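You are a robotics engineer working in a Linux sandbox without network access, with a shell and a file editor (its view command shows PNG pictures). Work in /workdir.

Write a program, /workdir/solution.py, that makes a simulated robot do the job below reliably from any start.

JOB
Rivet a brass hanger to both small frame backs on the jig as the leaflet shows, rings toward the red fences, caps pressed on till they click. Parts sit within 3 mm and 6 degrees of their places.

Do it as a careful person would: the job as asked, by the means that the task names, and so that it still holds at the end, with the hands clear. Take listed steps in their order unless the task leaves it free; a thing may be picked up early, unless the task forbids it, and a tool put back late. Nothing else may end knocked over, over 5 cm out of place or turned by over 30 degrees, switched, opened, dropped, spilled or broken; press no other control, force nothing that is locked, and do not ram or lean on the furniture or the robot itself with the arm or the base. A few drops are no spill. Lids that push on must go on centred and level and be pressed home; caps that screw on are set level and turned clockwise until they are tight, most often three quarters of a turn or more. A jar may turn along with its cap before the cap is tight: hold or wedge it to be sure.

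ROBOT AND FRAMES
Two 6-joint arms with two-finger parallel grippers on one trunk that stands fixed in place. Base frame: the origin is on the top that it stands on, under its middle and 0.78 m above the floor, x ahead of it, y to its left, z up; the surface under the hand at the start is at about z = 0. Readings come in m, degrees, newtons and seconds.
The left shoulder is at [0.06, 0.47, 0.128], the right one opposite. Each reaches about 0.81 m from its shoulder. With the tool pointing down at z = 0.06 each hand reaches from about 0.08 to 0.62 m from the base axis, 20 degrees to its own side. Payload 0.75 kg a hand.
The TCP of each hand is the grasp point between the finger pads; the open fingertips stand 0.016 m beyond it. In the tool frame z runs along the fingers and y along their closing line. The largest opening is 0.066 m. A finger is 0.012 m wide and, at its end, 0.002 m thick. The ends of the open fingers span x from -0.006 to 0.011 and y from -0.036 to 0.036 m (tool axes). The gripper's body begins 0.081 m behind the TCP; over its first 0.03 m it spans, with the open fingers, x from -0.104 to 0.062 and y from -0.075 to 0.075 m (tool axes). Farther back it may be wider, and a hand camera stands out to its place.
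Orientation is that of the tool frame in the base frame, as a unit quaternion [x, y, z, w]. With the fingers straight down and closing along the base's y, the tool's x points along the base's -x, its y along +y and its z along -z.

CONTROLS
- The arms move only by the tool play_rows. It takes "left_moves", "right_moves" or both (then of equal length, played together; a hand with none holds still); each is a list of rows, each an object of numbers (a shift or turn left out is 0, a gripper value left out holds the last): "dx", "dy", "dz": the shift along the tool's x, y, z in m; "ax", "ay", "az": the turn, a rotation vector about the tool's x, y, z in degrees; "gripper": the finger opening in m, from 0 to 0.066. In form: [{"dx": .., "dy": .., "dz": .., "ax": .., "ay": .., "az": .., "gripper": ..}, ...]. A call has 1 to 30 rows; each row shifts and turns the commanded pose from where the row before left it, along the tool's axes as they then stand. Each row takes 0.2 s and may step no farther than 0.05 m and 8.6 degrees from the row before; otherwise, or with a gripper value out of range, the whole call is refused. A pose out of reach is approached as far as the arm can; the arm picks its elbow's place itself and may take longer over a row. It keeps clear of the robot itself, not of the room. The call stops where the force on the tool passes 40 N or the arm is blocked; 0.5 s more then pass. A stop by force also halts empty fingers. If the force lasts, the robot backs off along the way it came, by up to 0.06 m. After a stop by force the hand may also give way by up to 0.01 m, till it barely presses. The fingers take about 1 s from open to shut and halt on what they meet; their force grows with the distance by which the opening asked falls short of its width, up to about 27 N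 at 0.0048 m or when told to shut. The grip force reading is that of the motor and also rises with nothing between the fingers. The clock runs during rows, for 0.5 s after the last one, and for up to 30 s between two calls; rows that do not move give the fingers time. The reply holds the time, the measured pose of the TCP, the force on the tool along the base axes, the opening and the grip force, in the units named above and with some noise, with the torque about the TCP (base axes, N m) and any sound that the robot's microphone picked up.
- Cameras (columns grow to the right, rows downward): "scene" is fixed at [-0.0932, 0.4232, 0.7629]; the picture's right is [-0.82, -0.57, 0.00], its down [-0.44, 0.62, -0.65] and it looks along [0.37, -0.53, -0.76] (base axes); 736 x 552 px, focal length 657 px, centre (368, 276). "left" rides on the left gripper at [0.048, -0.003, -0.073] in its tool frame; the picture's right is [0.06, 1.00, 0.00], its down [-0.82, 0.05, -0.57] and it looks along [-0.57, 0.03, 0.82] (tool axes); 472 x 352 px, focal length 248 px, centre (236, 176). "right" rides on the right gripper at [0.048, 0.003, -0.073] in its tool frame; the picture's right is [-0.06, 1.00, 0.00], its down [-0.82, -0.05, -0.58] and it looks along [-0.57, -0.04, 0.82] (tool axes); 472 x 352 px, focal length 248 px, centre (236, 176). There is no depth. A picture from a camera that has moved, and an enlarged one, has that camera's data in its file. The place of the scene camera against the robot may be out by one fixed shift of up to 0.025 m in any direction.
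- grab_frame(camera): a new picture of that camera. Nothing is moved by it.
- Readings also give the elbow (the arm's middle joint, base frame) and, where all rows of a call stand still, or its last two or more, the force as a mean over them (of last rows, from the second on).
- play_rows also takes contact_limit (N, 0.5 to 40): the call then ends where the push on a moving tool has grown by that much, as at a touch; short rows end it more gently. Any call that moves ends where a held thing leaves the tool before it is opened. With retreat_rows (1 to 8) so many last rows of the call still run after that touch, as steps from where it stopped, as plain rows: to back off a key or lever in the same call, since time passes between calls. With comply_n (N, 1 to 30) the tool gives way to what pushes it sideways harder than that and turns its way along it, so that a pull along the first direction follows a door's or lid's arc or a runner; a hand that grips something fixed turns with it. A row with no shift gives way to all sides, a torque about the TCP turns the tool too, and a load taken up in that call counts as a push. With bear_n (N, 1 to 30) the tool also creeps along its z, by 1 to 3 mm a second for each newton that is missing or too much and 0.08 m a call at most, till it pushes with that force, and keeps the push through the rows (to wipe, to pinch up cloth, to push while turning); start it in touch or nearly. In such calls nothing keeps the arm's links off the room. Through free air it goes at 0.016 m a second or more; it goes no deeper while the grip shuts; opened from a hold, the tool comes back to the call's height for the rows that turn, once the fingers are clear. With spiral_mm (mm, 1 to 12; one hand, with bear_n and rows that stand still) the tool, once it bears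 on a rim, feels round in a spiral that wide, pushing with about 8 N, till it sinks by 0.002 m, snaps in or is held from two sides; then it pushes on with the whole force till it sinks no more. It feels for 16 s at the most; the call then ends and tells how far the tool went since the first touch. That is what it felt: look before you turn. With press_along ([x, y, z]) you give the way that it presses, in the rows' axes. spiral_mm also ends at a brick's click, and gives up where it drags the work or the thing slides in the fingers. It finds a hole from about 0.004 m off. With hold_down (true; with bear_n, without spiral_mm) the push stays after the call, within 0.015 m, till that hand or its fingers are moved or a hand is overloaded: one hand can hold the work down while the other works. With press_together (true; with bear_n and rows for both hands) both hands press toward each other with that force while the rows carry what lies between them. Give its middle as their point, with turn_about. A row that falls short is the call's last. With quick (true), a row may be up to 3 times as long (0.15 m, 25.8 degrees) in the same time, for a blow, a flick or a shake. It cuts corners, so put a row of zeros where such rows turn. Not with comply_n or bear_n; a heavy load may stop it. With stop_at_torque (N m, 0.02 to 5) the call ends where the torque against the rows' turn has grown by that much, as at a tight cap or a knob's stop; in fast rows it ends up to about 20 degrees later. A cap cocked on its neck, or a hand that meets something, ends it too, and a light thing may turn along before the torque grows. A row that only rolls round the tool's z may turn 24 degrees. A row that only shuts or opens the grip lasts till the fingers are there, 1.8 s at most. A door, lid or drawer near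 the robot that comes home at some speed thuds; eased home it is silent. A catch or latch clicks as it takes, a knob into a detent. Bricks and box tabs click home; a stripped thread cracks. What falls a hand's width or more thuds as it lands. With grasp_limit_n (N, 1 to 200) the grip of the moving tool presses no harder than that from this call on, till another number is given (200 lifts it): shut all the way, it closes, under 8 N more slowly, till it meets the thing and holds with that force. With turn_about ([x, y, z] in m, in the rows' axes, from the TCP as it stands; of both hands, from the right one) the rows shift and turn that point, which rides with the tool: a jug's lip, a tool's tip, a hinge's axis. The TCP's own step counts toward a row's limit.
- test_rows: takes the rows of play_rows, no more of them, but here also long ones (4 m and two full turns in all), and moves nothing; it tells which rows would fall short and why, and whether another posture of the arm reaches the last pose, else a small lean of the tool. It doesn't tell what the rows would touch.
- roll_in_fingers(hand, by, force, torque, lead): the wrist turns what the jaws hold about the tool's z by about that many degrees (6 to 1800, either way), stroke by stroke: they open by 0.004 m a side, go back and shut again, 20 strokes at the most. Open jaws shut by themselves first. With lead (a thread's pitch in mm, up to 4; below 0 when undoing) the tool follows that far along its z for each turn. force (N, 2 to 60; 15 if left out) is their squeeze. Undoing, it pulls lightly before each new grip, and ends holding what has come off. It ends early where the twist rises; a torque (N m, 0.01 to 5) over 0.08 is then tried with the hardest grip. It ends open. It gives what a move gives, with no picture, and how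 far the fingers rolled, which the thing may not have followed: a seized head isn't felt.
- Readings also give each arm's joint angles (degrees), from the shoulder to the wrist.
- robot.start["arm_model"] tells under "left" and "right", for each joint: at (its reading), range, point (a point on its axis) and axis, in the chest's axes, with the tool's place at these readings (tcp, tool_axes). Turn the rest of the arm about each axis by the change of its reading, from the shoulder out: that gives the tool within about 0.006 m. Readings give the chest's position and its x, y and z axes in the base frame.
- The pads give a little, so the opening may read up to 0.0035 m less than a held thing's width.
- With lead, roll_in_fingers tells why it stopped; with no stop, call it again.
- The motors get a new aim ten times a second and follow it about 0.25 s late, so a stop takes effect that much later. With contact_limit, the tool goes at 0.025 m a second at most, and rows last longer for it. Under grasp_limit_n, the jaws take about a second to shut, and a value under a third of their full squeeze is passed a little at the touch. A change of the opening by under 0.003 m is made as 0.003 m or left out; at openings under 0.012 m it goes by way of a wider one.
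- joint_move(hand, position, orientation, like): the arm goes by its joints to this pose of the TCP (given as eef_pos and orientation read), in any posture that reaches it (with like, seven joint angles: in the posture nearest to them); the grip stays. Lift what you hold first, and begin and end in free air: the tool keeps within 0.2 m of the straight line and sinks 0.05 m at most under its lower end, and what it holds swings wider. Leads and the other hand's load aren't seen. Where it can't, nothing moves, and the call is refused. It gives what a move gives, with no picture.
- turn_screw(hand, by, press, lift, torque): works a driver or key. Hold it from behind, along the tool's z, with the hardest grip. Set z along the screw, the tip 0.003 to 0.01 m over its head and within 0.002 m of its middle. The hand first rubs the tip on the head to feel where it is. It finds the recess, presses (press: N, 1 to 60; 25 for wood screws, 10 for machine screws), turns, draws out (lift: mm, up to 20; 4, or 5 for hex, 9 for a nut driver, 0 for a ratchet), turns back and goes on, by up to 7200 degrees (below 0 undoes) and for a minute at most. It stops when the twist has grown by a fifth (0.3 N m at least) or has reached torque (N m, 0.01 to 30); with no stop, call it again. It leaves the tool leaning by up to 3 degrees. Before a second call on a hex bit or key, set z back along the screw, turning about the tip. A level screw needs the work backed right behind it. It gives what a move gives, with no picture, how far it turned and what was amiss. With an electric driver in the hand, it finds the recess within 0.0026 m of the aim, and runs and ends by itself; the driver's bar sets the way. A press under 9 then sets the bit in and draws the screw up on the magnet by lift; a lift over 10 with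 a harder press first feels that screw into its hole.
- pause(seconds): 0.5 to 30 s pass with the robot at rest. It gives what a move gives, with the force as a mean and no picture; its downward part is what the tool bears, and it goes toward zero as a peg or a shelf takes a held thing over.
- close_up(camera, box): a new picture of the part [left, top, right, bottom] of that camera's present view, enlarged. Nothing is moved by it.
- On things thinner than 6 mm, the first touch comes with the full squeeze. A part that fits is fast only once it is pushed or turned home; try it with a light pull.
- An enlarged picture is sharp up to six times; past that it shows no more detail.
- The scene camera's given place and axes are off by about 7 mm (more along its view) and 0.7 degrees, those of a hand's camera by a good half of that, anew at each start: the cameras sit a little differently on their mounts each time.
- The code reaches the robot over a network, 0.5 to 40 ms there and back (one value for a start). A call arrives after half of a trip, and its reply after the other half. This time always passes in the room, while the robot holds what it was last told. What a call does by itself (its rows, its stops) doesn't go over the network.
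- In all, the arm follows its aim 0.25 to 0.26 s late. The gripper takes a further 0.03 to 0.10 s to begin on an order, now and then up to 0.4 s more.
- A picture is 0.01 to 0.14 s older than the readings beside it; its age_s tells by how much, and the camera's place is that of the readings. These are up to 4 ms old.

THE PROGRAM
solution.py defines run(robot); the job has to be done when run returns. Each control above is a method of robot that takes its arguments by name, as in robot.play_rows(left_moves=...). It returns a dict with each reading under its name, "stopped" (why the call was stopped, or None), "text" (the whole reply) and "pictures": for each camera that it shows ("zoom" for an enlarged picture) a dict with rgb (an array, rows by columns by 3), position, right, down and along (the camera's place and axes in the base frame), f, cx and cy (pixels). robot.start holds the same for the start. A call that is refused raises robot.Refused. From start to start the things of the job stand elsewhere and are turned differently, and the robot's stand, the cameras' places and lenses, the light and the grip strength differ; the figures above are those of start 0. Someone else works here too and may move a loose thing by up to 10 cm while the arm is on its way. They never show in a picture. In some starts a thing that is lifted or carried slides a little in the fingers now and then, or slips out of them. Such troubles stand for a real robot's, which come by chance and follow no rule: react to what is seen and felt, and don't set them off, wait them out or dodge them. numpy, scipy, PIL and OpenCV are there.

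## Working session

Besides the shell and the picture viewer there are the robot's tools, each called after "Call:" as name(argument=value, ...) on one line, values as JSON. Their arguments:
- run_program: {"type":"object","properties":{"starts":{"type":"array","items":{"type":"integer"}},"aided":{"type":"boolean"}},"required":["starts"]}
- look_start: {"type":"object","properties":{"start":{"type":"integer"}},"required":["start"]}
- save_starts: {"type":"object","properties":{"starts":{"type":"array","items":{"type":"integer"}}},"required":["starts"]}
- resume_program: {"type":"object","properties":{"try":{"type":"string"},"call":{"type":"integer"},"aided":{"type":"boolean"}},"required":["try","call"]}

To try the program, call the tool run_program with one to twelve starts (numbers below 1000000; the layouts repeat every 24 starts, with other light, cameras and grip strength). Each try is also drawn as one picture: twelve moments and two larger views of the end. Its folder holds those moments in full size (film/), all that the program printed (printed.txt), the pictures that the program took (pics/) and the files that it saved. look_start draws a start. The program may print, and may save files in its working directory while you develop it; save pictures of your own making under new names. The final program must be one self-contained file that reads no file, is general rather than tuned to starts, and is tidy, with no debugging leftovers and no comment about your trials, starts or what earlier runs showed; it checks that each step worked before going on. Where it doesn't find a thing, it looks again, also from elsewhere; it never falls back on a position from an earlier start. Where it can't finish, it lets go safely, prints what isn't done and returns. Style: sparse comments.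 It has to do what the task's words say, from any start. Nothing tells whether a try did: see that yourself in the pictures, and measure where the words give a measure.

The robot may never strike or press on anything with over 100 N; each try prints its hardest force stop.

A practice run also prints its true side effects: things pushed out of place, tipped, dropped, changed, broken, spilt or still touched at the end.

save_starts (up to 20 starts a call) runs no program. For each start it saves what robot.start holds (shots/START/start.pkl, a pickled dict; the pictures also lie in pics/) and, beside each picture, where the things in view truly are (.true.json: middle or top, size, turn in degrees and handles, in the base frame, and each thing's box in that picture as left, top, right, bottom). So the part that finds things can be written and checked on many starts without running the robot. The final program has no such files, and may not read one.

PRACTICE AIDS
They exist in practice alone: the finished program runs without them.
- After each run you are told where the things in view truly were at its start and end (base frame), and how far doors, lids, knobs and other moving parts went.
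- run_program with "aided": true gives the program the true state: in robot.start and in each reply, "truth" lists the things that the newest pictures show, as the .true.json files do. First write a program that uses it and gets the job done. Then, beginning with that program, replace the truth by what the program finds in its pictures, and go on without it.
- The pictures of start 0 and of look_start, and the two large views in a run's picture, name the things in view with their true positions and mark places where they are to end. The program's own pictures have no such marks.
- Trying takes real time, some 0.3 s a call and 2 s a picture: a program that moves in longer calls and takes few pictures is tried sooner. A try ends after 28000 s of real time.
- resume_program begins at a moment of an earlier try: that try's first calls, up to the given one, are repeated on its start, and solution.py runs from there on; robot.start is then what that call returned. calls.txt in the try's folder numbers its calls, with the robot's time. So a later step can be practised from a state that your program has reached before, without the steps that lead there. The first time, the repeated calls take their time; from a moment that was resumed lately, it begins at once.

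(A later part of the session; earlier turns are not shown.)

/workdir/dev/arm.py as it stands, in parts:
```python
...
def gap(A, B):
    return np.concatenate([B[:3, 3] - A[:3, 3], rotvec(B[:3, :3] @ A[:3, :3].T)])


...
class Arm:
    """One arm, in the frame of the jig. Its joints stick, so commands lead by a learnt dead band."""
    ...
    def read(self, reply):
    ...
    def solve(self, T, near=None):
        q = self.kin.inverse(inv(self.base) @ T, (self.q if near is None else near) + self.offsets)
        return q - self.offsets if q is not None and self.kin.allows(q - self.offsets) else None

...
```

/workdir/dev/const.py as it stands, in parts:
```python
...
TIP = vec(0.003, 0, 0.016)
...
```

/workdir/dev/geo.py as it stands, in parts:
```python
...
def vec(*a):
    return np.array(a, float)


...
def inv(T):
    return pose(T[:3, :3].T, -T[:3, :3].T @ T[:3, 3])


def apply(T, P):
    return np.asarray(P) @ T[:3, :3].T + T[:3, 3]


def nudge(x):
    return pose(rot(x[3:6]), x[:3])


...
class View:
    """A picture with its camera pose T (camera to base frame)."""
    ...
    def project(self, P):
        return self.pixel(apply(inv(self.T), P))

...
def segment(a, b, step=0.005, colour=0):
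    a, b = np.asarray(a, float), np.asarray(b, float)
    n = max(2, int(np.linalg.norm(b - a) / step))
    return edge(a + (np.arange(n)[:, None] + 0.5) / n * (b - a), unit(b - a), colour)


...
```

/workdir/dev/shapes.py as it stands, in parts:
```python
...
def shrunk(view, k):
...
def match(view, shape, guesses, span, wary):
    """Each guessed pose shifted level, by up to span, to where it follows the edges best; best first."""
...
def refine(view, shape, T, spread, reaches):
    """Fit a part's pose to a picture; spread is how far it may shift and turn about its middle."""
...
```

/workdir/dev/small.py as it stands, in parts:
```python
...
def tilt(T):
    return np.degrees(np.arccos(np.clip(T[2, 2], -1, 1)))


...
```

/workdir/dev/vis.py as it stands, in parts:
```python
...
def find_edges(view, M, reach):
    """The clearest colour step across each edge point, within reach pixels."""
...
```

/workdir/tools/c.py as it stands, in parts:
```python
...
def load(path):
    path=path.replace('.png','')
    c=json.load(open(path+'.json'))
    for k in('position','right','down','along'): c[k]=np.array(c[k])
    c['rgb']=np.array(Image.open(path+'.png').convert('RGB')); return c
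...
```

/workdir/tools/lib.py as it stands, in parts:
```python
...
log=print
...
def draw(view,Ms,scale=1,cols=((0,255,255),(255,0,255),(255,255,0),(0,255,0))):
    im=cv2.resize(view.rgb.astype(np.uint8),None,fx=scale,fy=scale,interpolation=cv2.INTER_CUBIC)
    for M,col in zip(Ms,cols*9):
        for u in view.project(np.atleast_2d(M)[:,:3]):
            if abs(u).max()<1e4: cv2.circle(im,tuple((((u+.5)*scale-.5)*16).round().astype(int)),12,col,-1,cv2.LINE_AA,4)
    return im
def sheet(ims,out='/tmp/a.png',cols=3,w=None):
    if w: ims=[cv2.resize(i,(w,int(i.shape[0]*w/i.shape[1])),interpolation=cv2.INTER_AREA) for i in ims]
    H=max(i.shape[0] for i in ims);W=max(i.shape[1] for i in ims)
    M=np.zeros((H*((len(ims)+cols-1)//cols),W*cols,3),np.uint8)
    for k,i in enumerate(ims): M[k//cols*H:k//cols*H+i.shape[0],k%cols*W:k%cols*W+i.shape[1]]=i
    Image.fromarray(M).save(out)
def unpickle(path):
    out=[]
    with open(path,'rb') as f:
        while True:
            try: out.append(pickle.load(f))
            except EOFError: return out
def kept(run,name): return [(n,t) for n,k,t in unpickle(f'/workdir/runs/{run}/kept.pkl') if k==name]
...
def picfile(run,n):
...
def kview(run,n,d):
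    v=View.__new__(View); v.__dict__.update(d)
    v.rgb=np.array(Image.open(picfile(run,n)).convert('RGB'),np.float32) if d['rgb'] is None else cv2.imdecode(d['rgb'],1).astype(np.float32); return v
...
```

View /tmp/a.png

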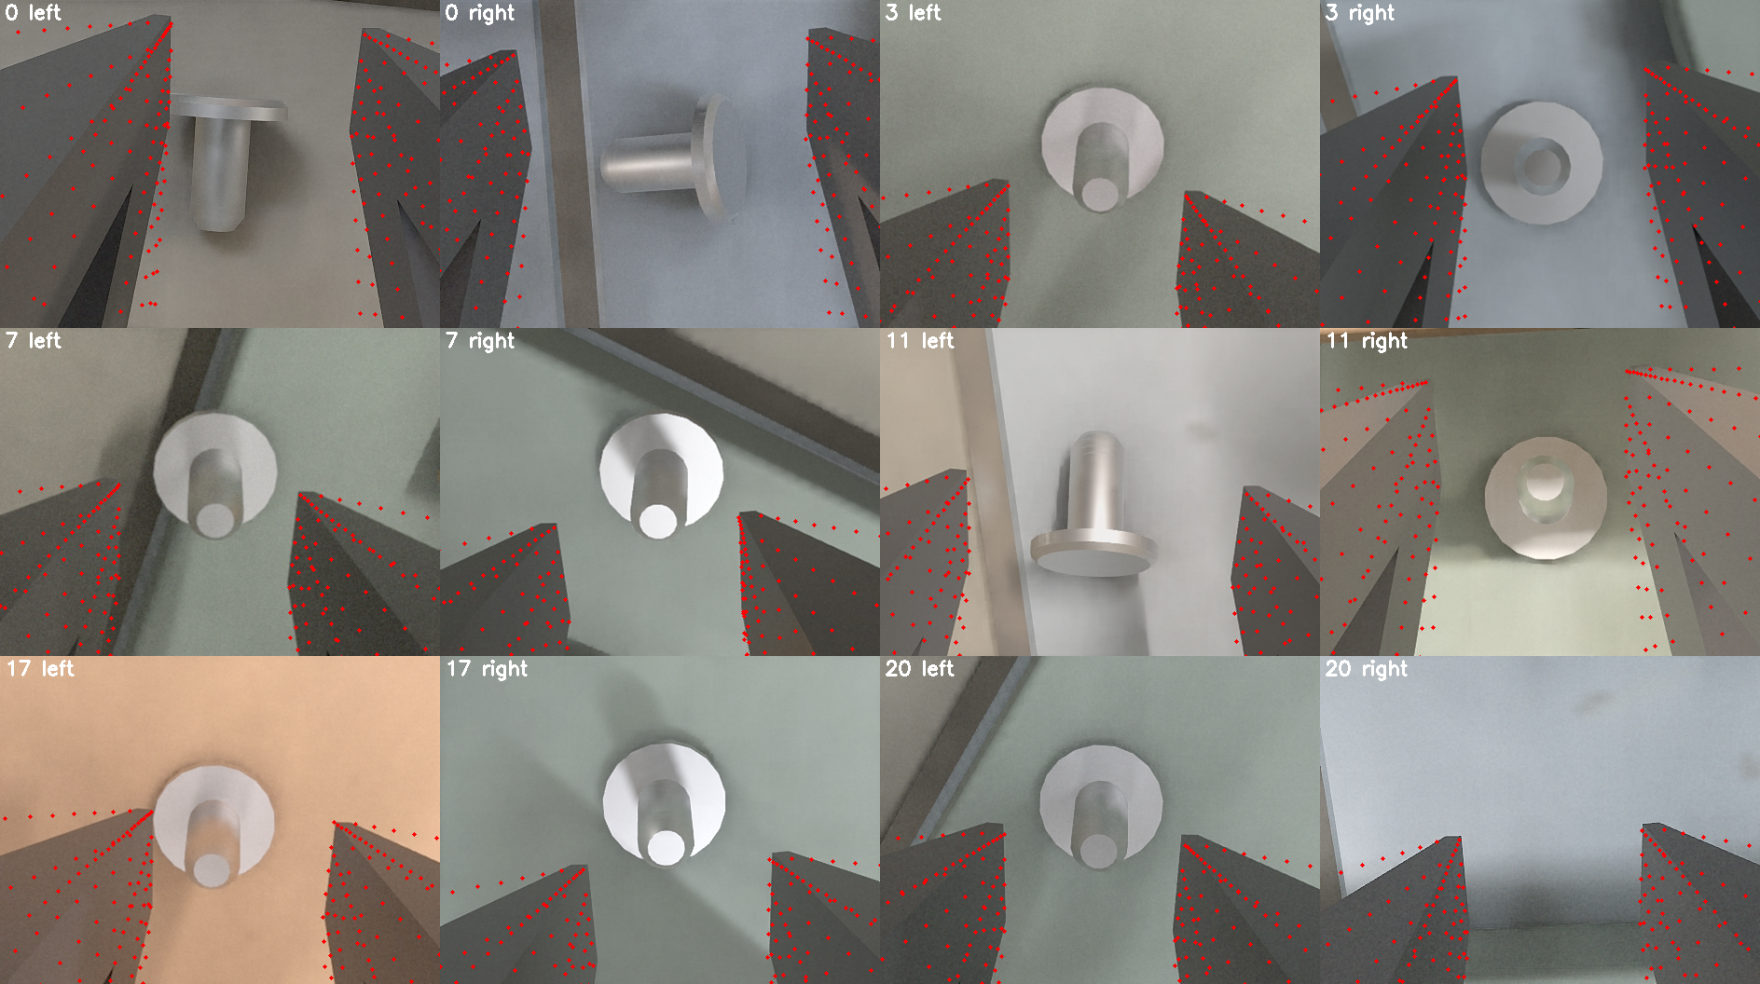

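```bash
cd /workdir; export OMP_NUM_THREADS=1; cat > /tmp/t31.py <<'E'
import os; os.environ['MODS']='geo const arm vis shapes plan small backs search'
exec(open('/workdir/tools/lib.py').read())
ims=[]
for s in (0,3,7):
    run=f'022_start{s}'
    R=unpickle(f'/workdir/runs/{run}/record.pkl')
    for side in('left','right'):
        ns=[i for i in range(1,70) if R[i][0]=='grab_frame' and R[i][1]['camera']==side]
        n=ns[2]
        print(s,side,ns,[R[i-1][2].get(side+'_gripper_width') for i in ns])
        im=np.array(Image.open(picfile(run,n)).convert('RGB'))
        ims.append(cv2.resize(np.clip(255*(im/255.)**0.6,0,255).astype(np.uint8),None,fx=1.3,fy=1.3,interpolation=cv2.INTER_CUBIC))
sheet(ims,cols=3)
E
python3 /tmp/t31.py; ls runs | tr '\n' ' '
```

```text
0 left [41, 44, 48, 51, 54, 57, 61] [0.066, 0.066, 0.066, 0.066, 0.066, 0.066, 0.066]
0 right [3, 4, 9, 12, 16, 19, 22, 27, 32, 36] [0.066, None, 0.066, 0.066, 0.066, 0.066, 0.066, 0.066, 0.066, 0.066]
3 left [40, 43, 47, 50, 53, 56, 59] [0.066, 0.066, 0.066, 0.066, 0.066, 0.066, 0.066]
3 right [3, 4, 9, 12, 16, 19, 22, 26, 31, 35] [0.066, None, 0.066, 0.066, 0.066, 0.066, 0.066, 0.066, 0.066, 0.066]
7 left [40, 43, 47, 50, 53, 58, 63, 67] [0.0661, 0.0661, 0.0661, 0.0661, 0.0661, 0.0661, 0.0661, 0.0661]
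7 right [3, 4, 9, 12, 16, 19, 22, 26, 31, 35] [0.0661, None, 0.0661, 0.0661, 0.0661, 0.0661, 0.0661, 0.0661, 0.0661, 0.0661]
002_start1 004_start1 005_start1 006_start1 006_start7 007_start2 008_start7 009_start0 010_start0 011_start0 012_start0 013_start0 014_start11 014_start17 014_start20 014_start3 015_start15 015_start2 015_start21 015_start3 016_start0 016_start11 016_start2 016_start21 016_start23 016_start9 017_start0 017_start2 017_start7 018_start0 018_start11 018_start2 018_start7 019_start0 019_start11 019_start2 019_start7 020_start0 020_start2 020_start7 021_start1 021_start11 021_start15 021_start17 021_start20 021_start3 021_start4 021_start6 022_start0 022_start11 022_start17 022_start20 022_start3 022_start7 
```

View /tmp/a.png

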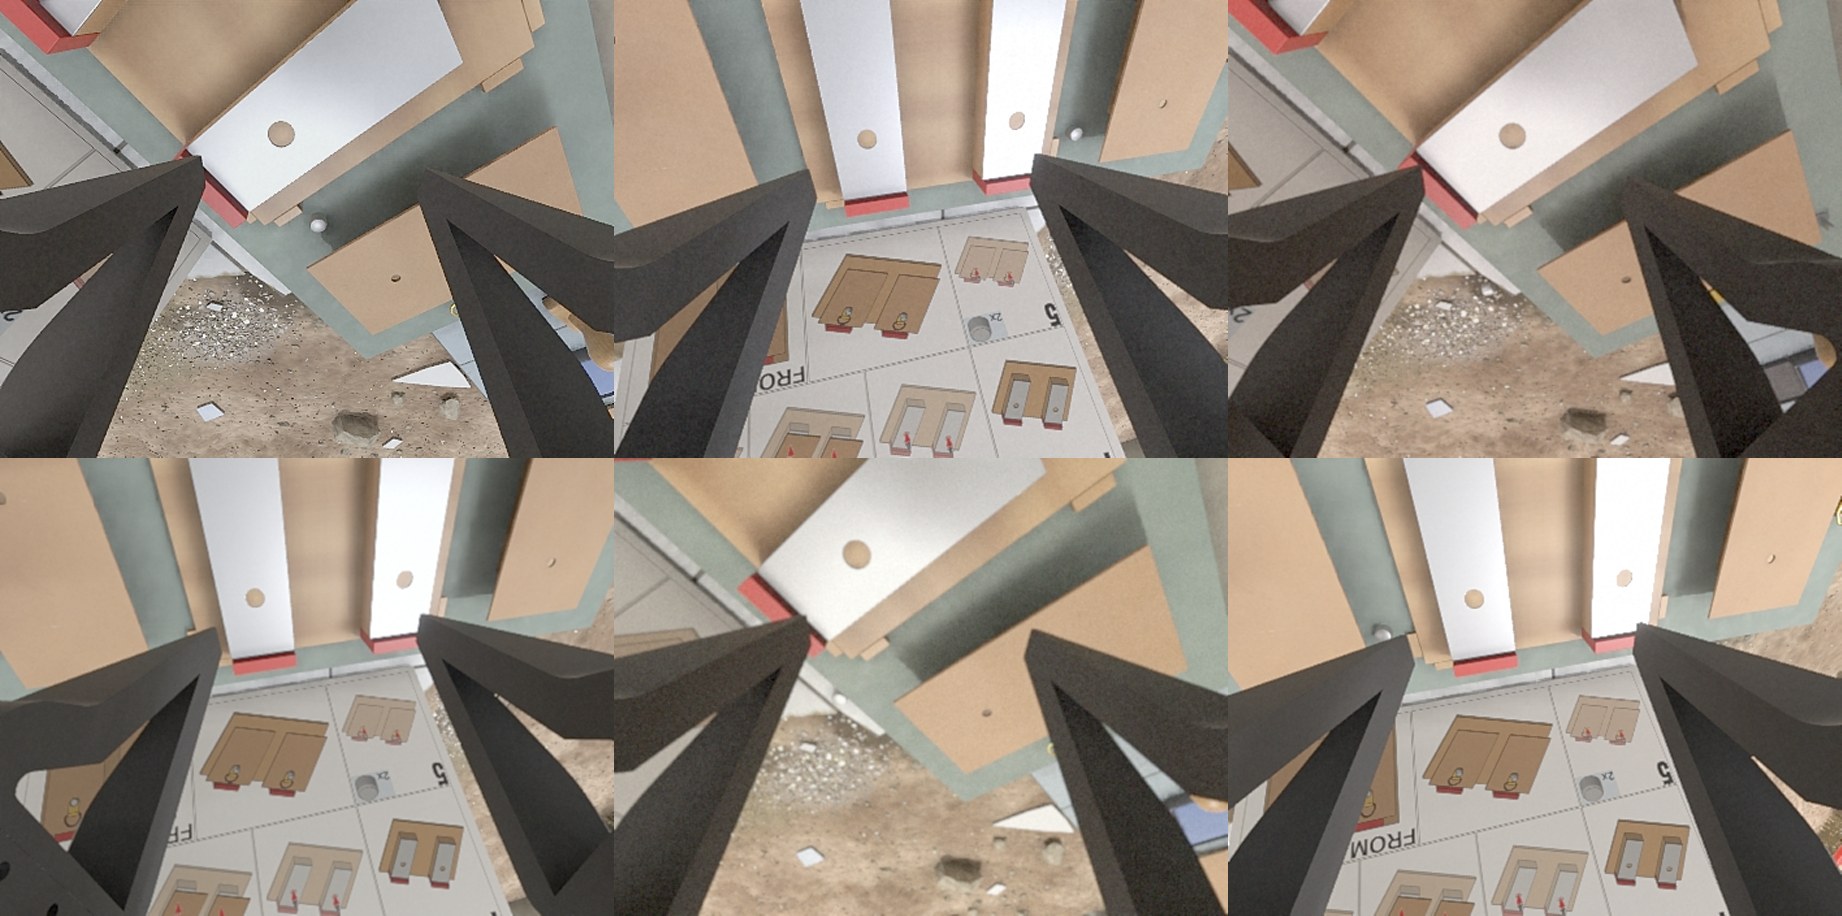

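```bash
cd /workdir; export OMP_NUM_THREADS=1; cat > /tmp/t32.py <<'E'
import os,re,glob; os.environ['MODS']='geo const arm vis shapes plan small backs search'
exec(open('/workdir/tools/lib.py').read())
D=[]
for d in sorted(glob.glob('/workdir/runs/0[12][0-9]_start*')):
    run=d.split('/')[-1]
    if run<'014' or not os.path.exists(d+'/log.txt'): continue
    try: R=unpickle(d+'/record.pkl')
    except Exception as e: print(run,e); continue
    class Rb: start=R[0]
    for l in open(d+'/log.txt'):
        m=re.match(r'\[(\d+)\] (left|right) offsets \[(.*?)\] mount \[(.*?)\] \[(.*?)\]',l)
        if not m: continue
        n,side=int(m[1]),m[2]
        arm=Arm(Rb,side); x=np.r_[np.array(m[4].split(),float)/1e3,np.radians(np.array(m[5].split(),float))]
        ns=[i for i in range(1,n+1) if R[i][0]=='grab_frame' and R[i][1]['camera']==side]
        try: ims=[np.array(Image.open(picfile(run,i)).convert('RGB'),np.float32) for i in ns]
        except Exception as e: print(run,e); continue
        v=copy.copy(arm.lens); v.rgb=np.mean(ims,0); v.T=arm.given_mount@nudge(x)
        D.append(dict(run=run,side=side,view=vars(v),given=arm.given_mount,x=x,n=len(ims),first=arm.lens.rgb))
pickle.dump(D,open('/tmp/fing.pkl','wb')); print(len(D), len({(d['run'][4:],d['side']) for d in D}))
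E
python3 /tmp/t32.py; cat > /tmp/t33.py <<'E'
import os,re,glob; os.environ['MODS']='geo const arm vis shapes plan small backs search'
exec(open('/workdir/tools/lib.py').read())
D=pickle.load(open('/tmp/fing.pkl','rb'))
def V(d):
    v=View.__new__(View); v.__dict__.update(d['view']); return v
def fe(g):
    out=[]
    for s in(-1,1):
        a=vec(g[0],s*0.033,0.016); b=vec(g[1],s*(0.033+g[2]),0.016)
        out+=[segment(a+0.003*vec(g[3],0,-1),a+0.04*vec(g[3],0,-1),0.0015),segment(b+0.003*vec(-g[4],s*g[5],-1),b+0.025*vec(-g[4],s*g[5],-1),0.001)]
    return np.vstack(out)
ims=[draw(V(d),[fe([0.008,-0.002,0.002,0.36,0.36,0.43])],1.9) for d in D[-4:]]
sheet(ims,cols=2)
E
python3 /tmp/t33.py
```

```text
84 28
```

View /tmp/a.png

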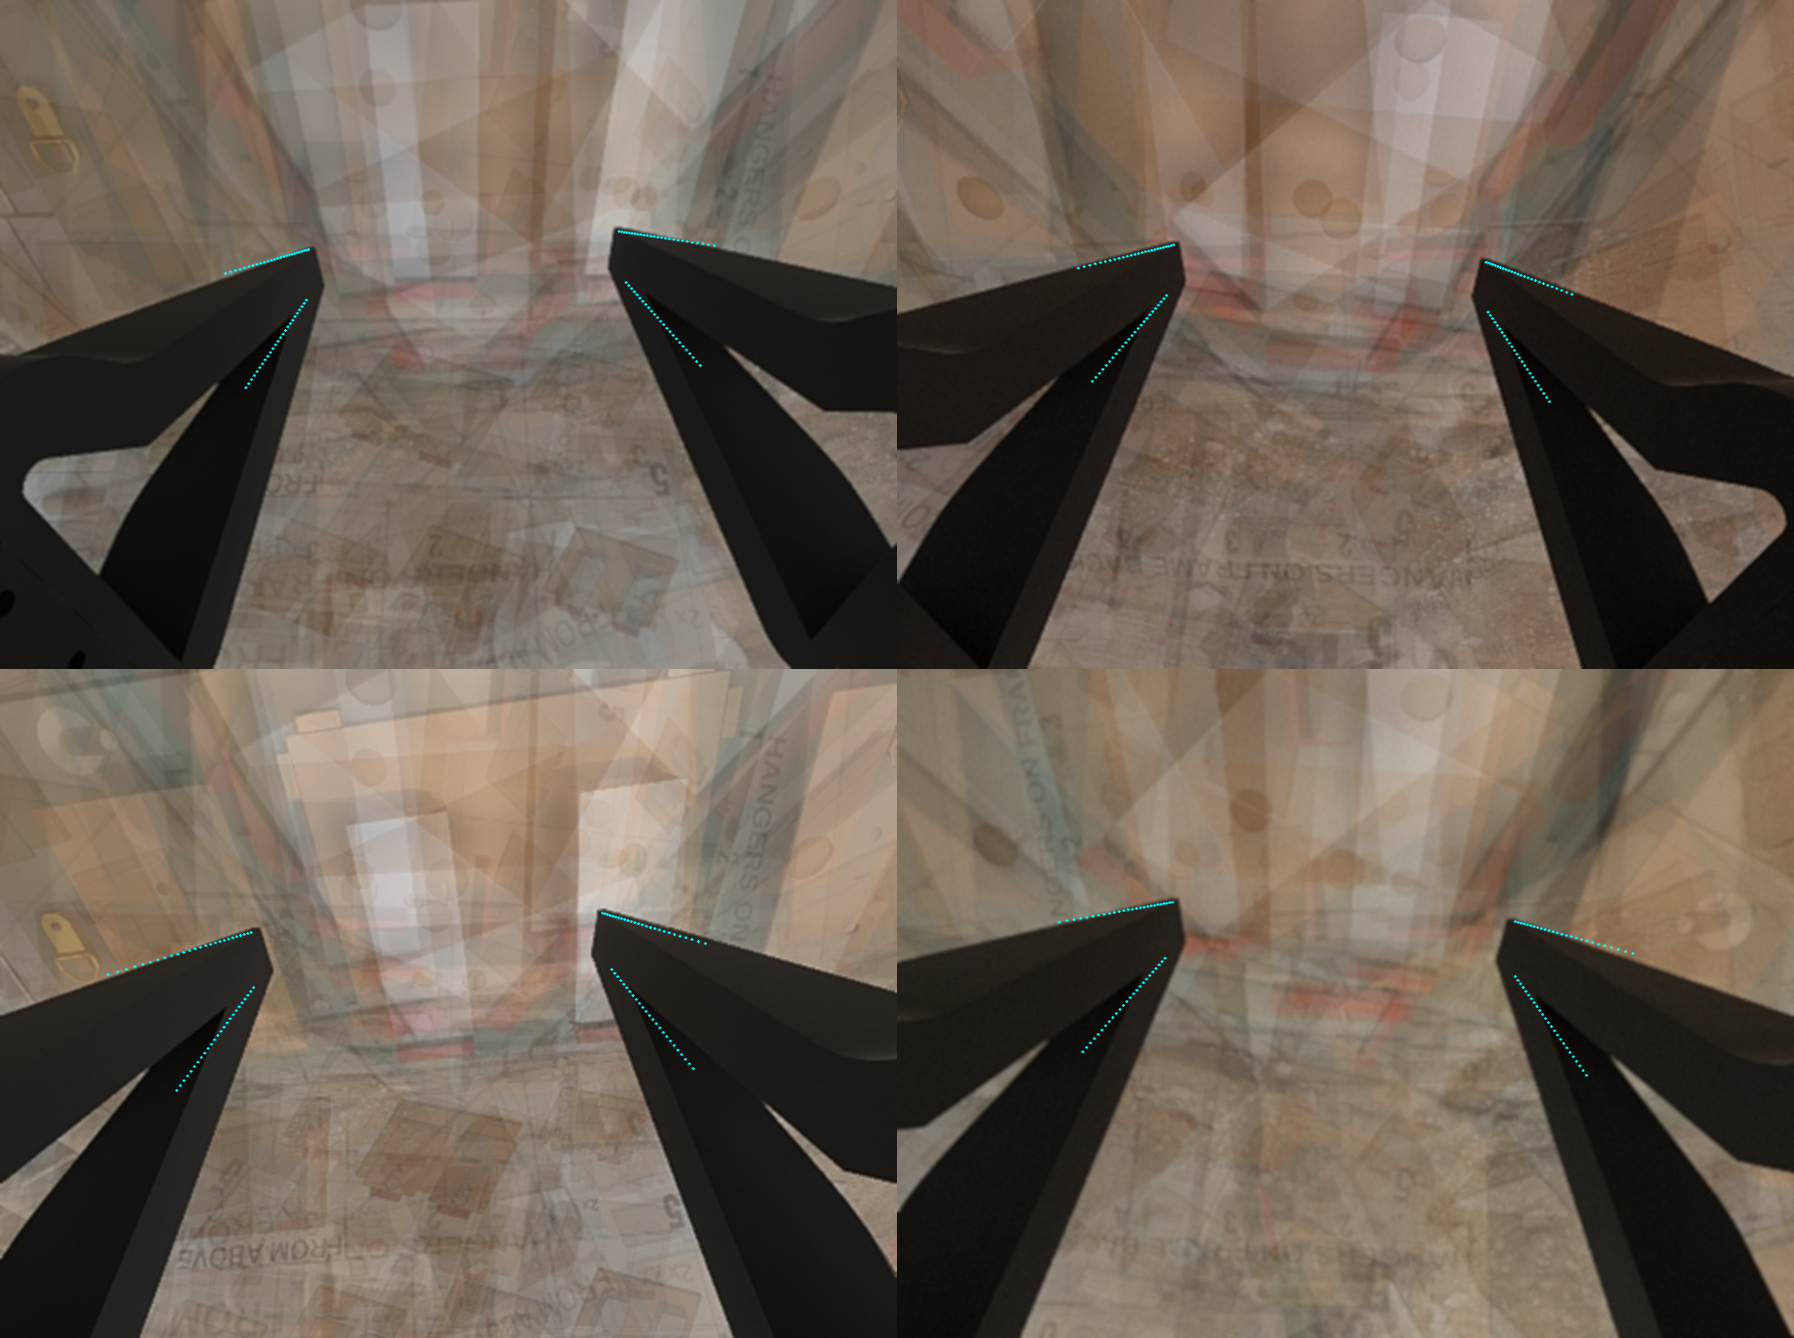

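```bash
cd /workdir; export OMP_NUM_THREADS=1; cat > /tmp/t33.py <<'E'
import os,re,glob; os.environ['MODS']='geo const arm vis shapes plan small backs search'
exec(open('/workdir/tools/lib.py').read())
D=pickle.load(open('/tmp/fing.pkl','rb'))
D=list({(d['run'][4:],d['side'],d['run']>'019'):d for d in D}.values())
def V(d):
    v=View.__new__(View); v.__dict__.update(d['view']); return v
def fe(g):
    out=[]
    for s in(-1,1):
        a=vec(g[0],s*(0.033+g[2]),0.016+g[7]); b=vec(g[1],s*(0.033+g[6]),0.016+g[7])
        u,w=vec(g[3],s*g[5],-1),vec(-g[4],0,-1)
        out+=[segment(a+0.002*u,a+0.045*u,0.0015),segment(b+0.002*w,b+0.05*w,0.0015),segment(b+0.002*X,b+0.008*X,0.001)]
    return np.vstack(out)
g0=vec(0.008,-0.002,0.001,0.36,0.36,0.1,0,0); sg=vec(.003,.003,.001,.2,.2,.2,.0005,1e-5)
views=[V(d) for d in D]; T0=[v.T for v in views]; xs=np.zeros((len(D),6)); sx=vec(1e-3,1e-3,1e-3,.003,.003,.003)
g=g0.copy()
for reach in (10,8,6,4,3,2,2):
    F=[]
    for v,T,x in zip(views,T0,xs):
        v.T=T@nudge(x); F.append(find_edges(v,fe(g),reach))
    N=len(fe(g))
    def res(i,g,x):
        v=views[i]; v.T=T0[i]@nudge(x); uv,n,_,ok=F[i]
        M=fe(g); assert len(M)==N
        return ((v.project(M[ok,:3])-uv[ok])*n[ok]).sum(1)
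    def fe_fix(): pass
    n=8+6*len(D)
    for it in range(3):
        H=np.eye(n); b=np.r_[(g-g0)/sg,(xs/sx).ravel()]; rs=[]
        for i in range(len(D)):
            r=res(i,g,xs[i]); J=np.column_stack([(res(i,g+1e-4*d,xs[i])-r)/1e-4 for d in np.diag(sg)]+[(res(i,g,xs[i]+1e-4*d)-r)/1e-4 for d in np.diag(sx)])
            sc=max(.3,reach/6); w=1/(1+(r/sc)**2)/(2*sc)**2; idx=np.r_[0:8,8+6*i:14+6*i]
            H[np.ix_(idx,idx)]+=J.T*w@J; b[idx]+=J.T@(w*r); rs.append(r)
        st=np.linalg.solve(H,b); g=g-sg*st[:8]; xs=xs-sx*st[8:].reshape(-1,6)
    print(reach,np.round(g*1e3,2),np.median(np.abs(np.concatenate(rs))),np.concatenate(rs).std())
print('std',xs[:,:3].std(0)*1e3,np.degrees(xs[:,3:].std(0)))
for side in('left','right'):
    k=[d['side']==side for d in D]; print(side,xs[k,:3].mean(0)*1e3,np.degrees(xs[k,3:].mean(0)))
for d,T,x in zip(D,T0,xs):
    if d['run']>'021': print(d['run'],d['side'],d['n'],(apply(T@inv(T@nudge(x)),TIP)-TIP)*1e3,np.degrees(x[3:]))
ims=[draw(v,[fe(g)],1.9) for v in views[-4:]]
sheet(ims,cols=2)
E
sed -i 's/segment(a+0.002\*u,a+0.045\*u,0.0015),segment(b+0.002\*w,b+0.05\*w,0.0015),segment(b+0.002\*X,b+0.008\*X,0.001)/edge(a+np.outer(np.linspace(.002,.045,30),u),unit(u),0),edge(b+np.outer(np.linspace(.002,.05,30),w),unit(w),0),edge(b+np.outer(np.linspace(.002,.008,6),X),X,0)/' /tmp/t33.py; python3 /tmp/t33.py
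```

```text
10 [  8.42   1.33   1.58 273.81 400.35 254.92  -0.06   0.  ] 0.7914391539333187 3.2099112342734677
8 [  8.54   0.7    1.07 217.3  358.01 392.94  -0.04   0.  ] 0.3577962933009574 2.4203762568321996
6 [  8.57   0.41   0.99 206.13 333.06 418.53  -0.05   0.  ] 0.24785119907359887 1.8596479649767335
4 [  8.49   0.13   1.24 203.37 317.17 427.43  -0.06   0.  ] 0.1648335674798354 1.277167368033282
3 [  8.45  -0.04   1.4  202.78 307.95 429.56  -0.06   0.  ] 0.12364275029667074 0.9587371504960174
2 [  8.39  -0.19   1.61 203.82 301.29 426.09  -0.07   0.  ] 0.09243907277853475 0.6521441785656261
2 [  8.36  -0.28   1.68 203.2  296.34 428.    -0.07   0.  ] 0.08909437003464508 0.6426518913482238
std [0.19 0.29 0.22] [0.03 0.04 0.17]
left [ 0.   -0.12  0.11] [-0.01  0.02  0.04]
right [-0.23  0.14 -0.1 ] [ 0.01 -0.03  0.12]
022_start0 right 10 [0.12 0.36 0.24] [ 0.01 -0.03  0.35]
022_start0 left 7 [ 0.16 -0.11  0.21] [-0.02  0.02  0.08]
022_start11 right 10 [-0.03  0.29 -0.17] [-0.05 -0.04 -0.01]
022_start11 left 7 [ 0.16 -0.19  0.36] [0.02 0.04 0.06]
022_start7 right 10 [ 0.    0.11 -0.06] [ 0.02 -0.01 -0.15]
022_start7 left 8 [-0.17 -0.14  0.1 ] [ 0.    0.03 -0.11]
021_start1 right 10 [0.1  0.26 0.12] [ 0.05 -0.02  0.17]
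021_start1 left 7 [-0.15  0.34 -0.51] [-0.    0.01 -0.19]
021_start15 right 10 [-0.    0.29  0.41] [-0.02 -0.04 -0.13]
021_start15 left 7 [-0.17  0.17 -0.66] [-0.02 -0.02 -0.06]
022_start17 right 10 [0.05 0.37 0.14] [-0.01  0.04  0.05]
022_start17 left 7 [-0.15  0.07 -0.55] [-0.03  0.02 -0.11]
022_start20 right 10 [0.13 0.25 0.02] [ 0.05 -0.02  0.33]
022_start20 left 7 [ 0.35 -0.12  0.63] [0.01 0.   0.4 ]
022_start3 right 10 [-0.04  0.28  0.  ] [-0.01 -0.03  0.28]
022_start3 left 7 [ 0.06  0.03 -0.11] [0.03 0.04 0.12]
021_start4 right 10 [0.19 0.38 0.15] [ 0.05 -0.03  0.25]
021_start4 left 7 [ 0.06 -0.06 -0.29] [-0.04  0.   -0.02]
021_start6 right 10 [-0.2   0.3   0.33] [ 0.01 -0.08  0.11]
021_start6 left 7 [ 0.13 -0.21  0.24] [ 0.03  0.03 -0.06]
```

View /tmp/a.png

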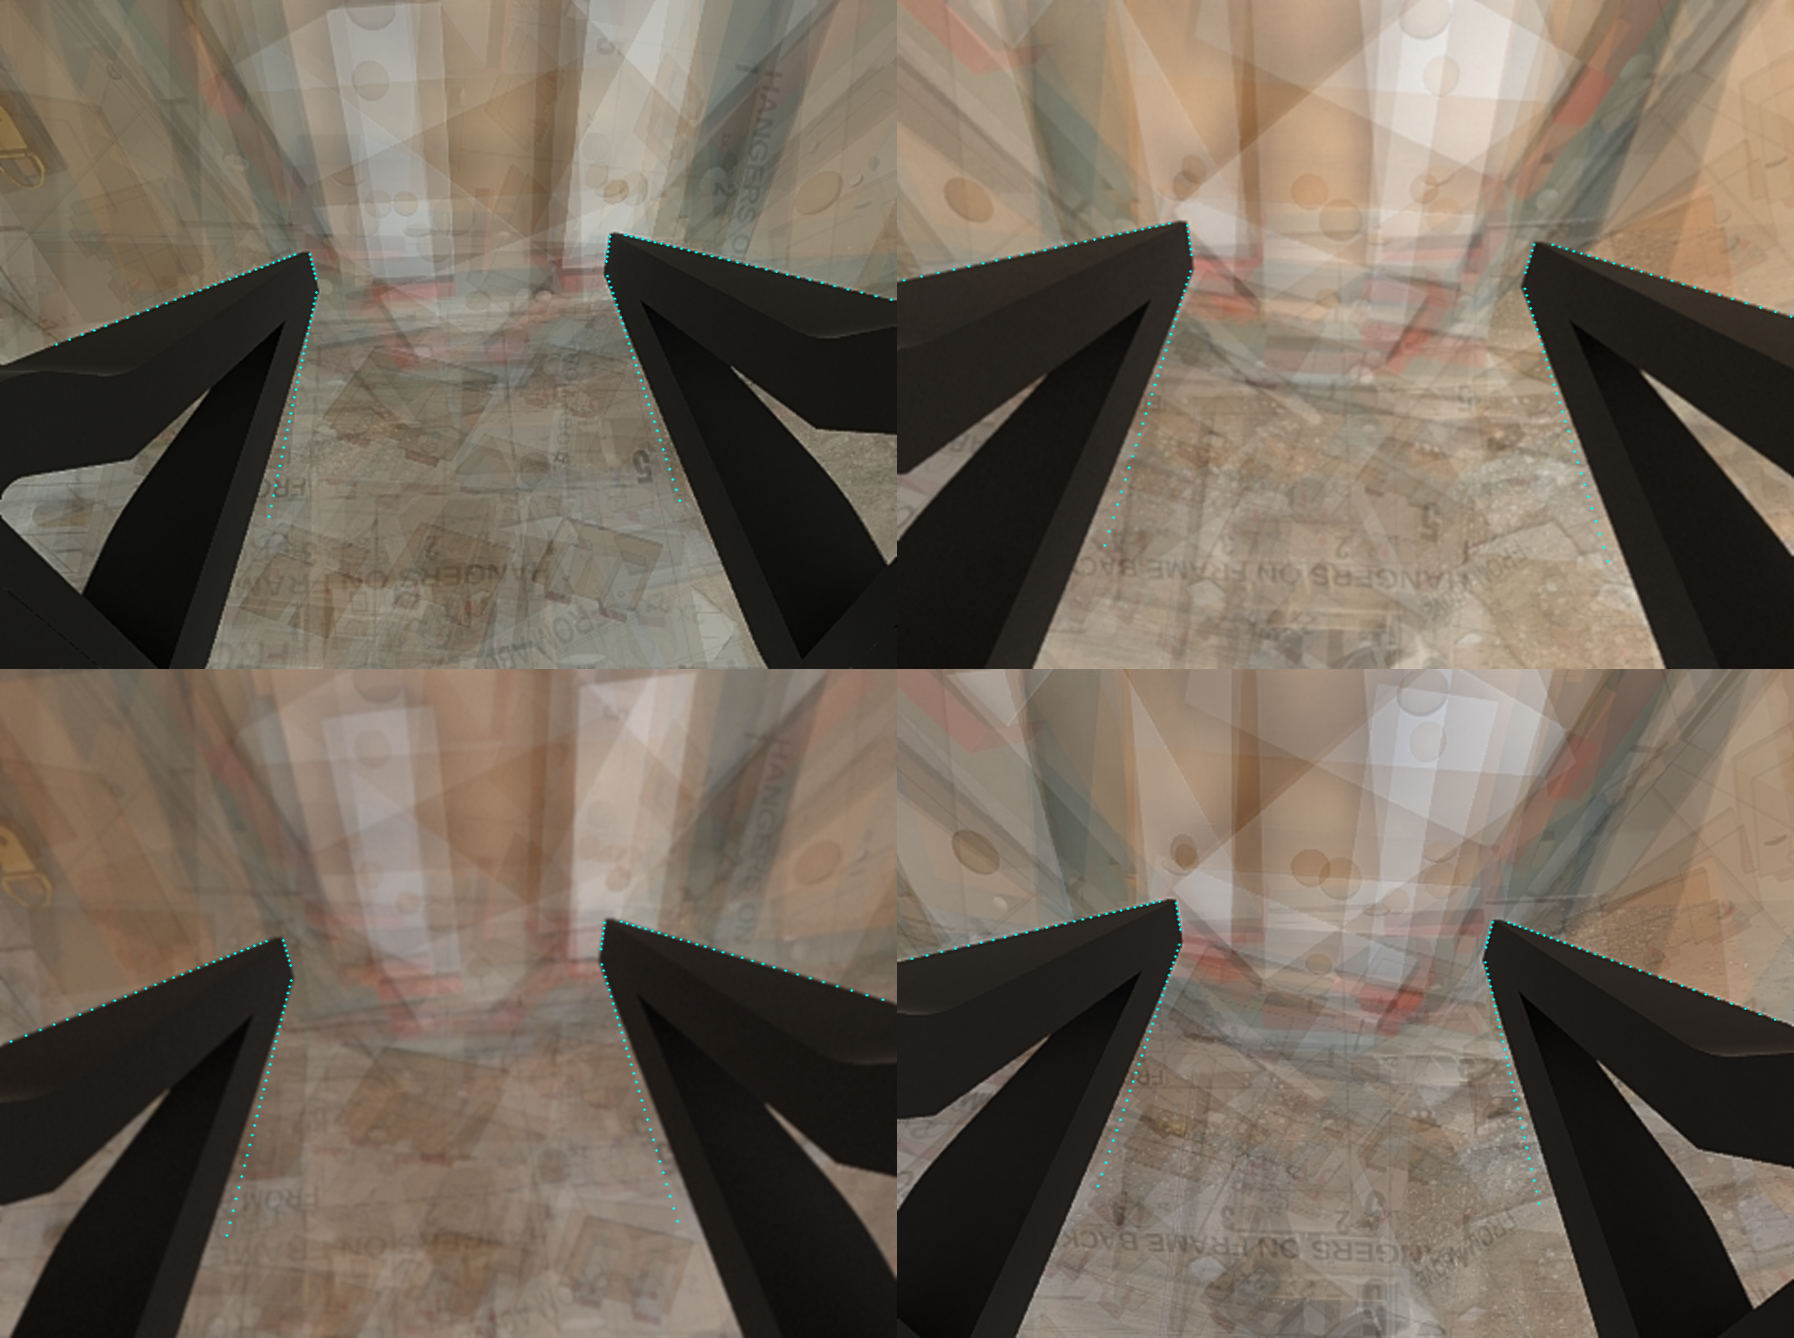

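```bash
cd /workdir; export OMP_NUM_THREADS=1; sed -i 's/g0=vec(0.008,-0.002,0.001,0.36,0.36,0.1,0,0)/g0=vec(0.008,-0.002,0.002,0.2,0.2,0.43,0,0)/' /tmp/t33.py; python3 /tmp/t33.py
```

```text
10 [  8.59  -1.53   0.99 221.89 168.53 365.56  -0.02   0.  ] 0.2149390385870041 0.39876423030414765
8 [  8.74  -1.56   0.42 221.37 168.49 366.83  -0.03   0.  ] 0.18515764170481175 0.34857008173111936
6 [  8.91  -1.55  -0.13 220.14 168.49 370.89  -0.03   0.  ] 0.15077499981545067 0.31667291357906363
4 [  9.11  -1.54  -0.85 219.1  168.35 375.24  -0.04   0.  ] 0.11494090567126175 0.276964757319607
3 [  9.24  -1.53  -1.32 220.69 168.24 370.76  -0.04   0.  ] 0.10232897125631824 0.2678249998428038
2 [  9.3   -1.53  -1.51 222.93 168.11 363.56  -0.04   0.  ] 0.08531218071881749 0.2440629034564379
2 [  9.32  -1.53  -1.59 223.53 168.11 361.8   -0.05   0.  ] 0.0847156452671312 0.2508395426943217
std [0.42 0.43 0.36] [0.12 0.13 0.2 ]
left [ 0.25 -0.08  0.17] [ 0.01 -0.08 -0.04]
right [-0.29  0.19 -0.25] [ 0.   -0.    0.16]
022_start0 right 10 [-0.02  0.3   0.5 ] [-0.02 -0.03  0.41]
022_start0 left 7 [ 0.   -0.25  0.37] [-0.06 -0.28 -0.04]
022_start11 right 10 [-0.35  0.3  -0.02] [-0.31 -0.03  0.02]
022_start11 left 7 [ 0.46 -0.26  0.31] [ 0.19  0.01 -0.01]
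022_start7 right 10 [0.02 0.29 0.14] [0.06 0.23 0.02]
022_start7 left 8 [-0.14 -0.19 -0.02] [-0.03 -0.03 -0.16]
021_start1 right 10 [0.1  0.23 0.25] [ 0.09 -0.05  0.21]
021_start1 left 7 [-0.18  0.29 -0.84] [-0.04 -0.08 -0.28]
021_start15 right 10 [-0.09  0.26  0.65] [-0.05 -0.06 -0.13]
021_start15 left 7 [-0.03 -0.01 -0.63] [ 0.04 -0.21 -0.25]
022_start17 right 10 [-0.17  0.28  0.59] [-0.14 -0.07  0.04]
022_start17 left 7 [-0.16  0.04 -0.75] [-0.06 -0.04 -0.16]
022_start20 right 10 [0.31 0.09 0.28] [ 0.18 -0.18  0.27]
022_start20 left 7 [ 0.15 -0.09  0.85] [-0.11  0.08  0.41]
022_start3 right 10 [-0.01  0.16 -0.24] [ 0.01 -0.12  0.26]
022_start3 left 7 [ 0.26  0.09 -0.36] [0.13 0.03 0.09]
021_start4 right 10 [0.24 0.27 0.13] [ 0.12 -0.09  0.3 ]
021_start4 left 7 [-0.13 -0.18 -0.25] [-0.09 -0.24 -0.17]
021_start6 right 10 [0.03 0.42 0.27] [0.14 0.19 0.21]
021_start6 left 7 [ 0.13 -0.16  0.22] [ 0.06  0.08 -0.09]
```

```bash
cd /workdir; export OMP_NUM_THREADS=1; cat > /tmp/t34.py <<'E'
import os,re,glob; os.environ['MODS']='geo const arm vis shapes plan small backs search'
exec(open('/workdir/tools/lib.py').read())
S={getattr(v,'name',None):v for v in list(globals().values()) if hasattr(v,'edges') and not isinstance(v,type)}
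for d in sorted(glob.glob('/workdir/runs/022_start*')):
    run=d.split('/')[-1]
    L={}
    for l in open(d+'/log.txt'):
        m=re.match(r'\[(\d+)\] (pick \w+|target|inspect|in hand)',l)
        if m: L[int(m[1])]=m[2]
    out=[]
    for n,k,t in unpickle(d+'/kept.pkl'):
        if k=='watch' and n in L and t[1][2]>0.35 and t[1][0] in('rivet','cap','hanger','pocket') and L[n]!='in hand':
            v=kview(run,n,t[0]); name,T,sc=t[1]; sh=S[name]
            v2=shrunk(v, apply(inv(v.T), T[:3, 3])[2] / sh.grain / v.f)
            F=T
            for _ in range(2): F=refine(v2,sh,F,(.01,.01,.01,1e-4,1e-4,.02),(3,2,2,2))
            out.append(f'{L[n][:6]} {name[:3]}{round(tilt(T))} ({T[0,3]*1e3:.0f},{T[1,3]*1e3:.0f}) {gap(T,F)[2]*1e3:+.1f}')
    print(run,' | '.join(out))
E
python3 /tmp/t34.py
```

```text
022_start0 pick r riv110 (-6,-204) +0.8 | pick r riv0 (-24,63) +0.0 | target poc0 (40,-64) +1.9 | inspec riv0 (40,-64) +0.0 | pick l riv110 (-161,237) -0.9 | pick l riv0 (-21,63) +0.1 | target poc0 (40,64) +0.9 | inspec riv0 (40,64) -0.0 | inspec han0 (-18,302) +0.2 | pick l han0 (-18,302) +0.2 | inspec han1 (40,63) +0.2 | pick l cap0 (70,145) +0.7 | inspec cap1 (40,63) +0.5 | inspec cap1 (40,63) -0.0 | inspec cap1 (39,64) -0.1
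022_start11 pick r riv0 (-99,-209) +0.8 | target poc0 (40,-64) +3.2 | inspec riv0 (41,-64) +0.1 | pick l riv110 (-131,371) +0.8 | pick l riv110 (8,203) +1.4 | pick l riv0 (-26,-65) -0.5 | target poc0 (41,63) +1.7 | inspec riv0 (40,65) +0.1 | inspec han0 (-17,302) +0.3 | pick l han0 (-17,302) -0.1 | inspec han2 (40,63) -0.2 | inspec han0 (-18,-302) +0.4 | pick r han0 (-17,-302) +0.5 | inspec han2 (40,-63) -0.0 | pick r cap0 (100,-200) +1.1 | inspec cap1 (40,-62) -0.1 | inspec cap1 (40,-63) +0.2 | inspec cap1 (40,-63) -0.8 | pick l cap180 (155,323) -0.2 | pick l cap90 (1,203) -1.4 | pick l cap180 (-26,-68) +0.2 | pick l cap90 (-3,213) +0.9 | pick r cap0 (-25,-64) +0.2 | inspec cap1 (39,64) +0.4 | inspec cap1 (39,64) -0.1 | inspec cap1 (39,64) -1.1
022_start17 pick r riv0 (-112,-271) +0.4 | target poc0 (40,-64) -0.1 | inspec riv0 (40,-63) +0.2 | pick r riv110 (-160,117) +0.2 | pick l riv0 (5,200) -0.3 | target poc0 (40,64) -0.4 | inspec riv0 (40,65) -0.1 | inspec han0 (-18,302) -0.3 | pick l han0 (-18,302) -0.3 | inspec han3 (41,64) +0.2 | inspec han0 (-17,-302) +0.1 | pick r han0 (-17,-302) +0.5 | inspec han2 (39,-62) +0.1 | pick r cap0 (77,-192) +0.6 | inspec cap1 (40,-63) -0.4 | inspec cap1 (40,-63) +0.0 | inspec cap1 (39,-63) -0.6 | pick l cap0 (72,142) +0.7 | inspec cap1 (41,64) +0.0 | inspec cap1 (41,64) +0.4 | inspec cap1 (39,64) +0.0
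022_start20 pick r riv0 (-52,-370) +0.2 | target poc0 (40,-64) +0.8 | inspec riv0 (40,-64) +0.0 | pick l riv0 (-127,295) +1.1 | pick l riv0 (-127,295) +1.1 | pick l riv0 (-127,295) +1.0 | pick l riv0 (-127,295) +1.2 | pick l riv0 (-128,295) +1.1 | pick l riv0 (-128,295) +1.2 | inspec han0 (-18,-302) +0.2 | pick r han0 (-17,-302) +0.3 | inspec han2 (40,-63) +0.2 | pick r cap0 (128,18) +0.2 | inspec cap1 (40,-63) -0.2 | inspec cap1 (40,-63) -0.2 | inspec cap1 (40,-63) -0.3
022_start3 pick r riv0 (-76,-358) +0.4 | target poc0 (40,-64) +1.0 | inspec riv0 (40,-64) +0.1 | pick l riv0 (-109,278) +0.2 | target poc0 (40,64) +1.0 | inspec riv0 (40,63) -0.0 | inspec han0 (-18,302) -0.0 | pick l han0 (-18,302) -0.2 | inspec han2 (40,64) -0.2 | inspec han0 (-17,-302) -0.0 | pick r han0 (-18,-302) +0.0 | inspec han2 (41,-63) +0.2 | pick r cap0 (119,-213) +0.5 | inspec cap1 (40,-63) -0.1 | inspec cap0 (40,-63) -0.1 | inspec cap1 (41,-64) -0.7 | pick l cap90 (174,183) +0.3 | pick l cap0 (2,205) +0.5 | inspec cap1 (40,64) -0.4 | inspec cap1 (40,64) -0.4 | inspec cap1 (39,64) -1.0
022_start7 pick r riv0 (-134,-39) +0.0 | target poc0 (40,-64) +2.6 | inspec riv0 (41,-64) +0.2 | pick l riv0 (-138,81) +0.5 | target poc0 (40,64) +1.4 | inspec riv0 (40,64) -0.1 | inspec han0 (-18,302) -0.0 | pick l han0 (-18,302) -0.5 | inspec han2 (39,63) -0.1 | inspec han0 (-17,-302) +0.4 | pick r han0 (-17,-302) +0.5 | inspec han2 (41,-65) -0.1 | pick r cap0 (70,-148) +0.6 | inspec cap1 (40,-64) +0.4 | inspec cap1 (41,-64) +0.3 | inspec cap1 (39,-64) -1.0 | pick l cap0 (149,147) +0.4 | inspec cap1 (40,64) -0.1 | inspec cap1 (40,63) -0.5 | inspec cap1 (39,64) -0.6
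```

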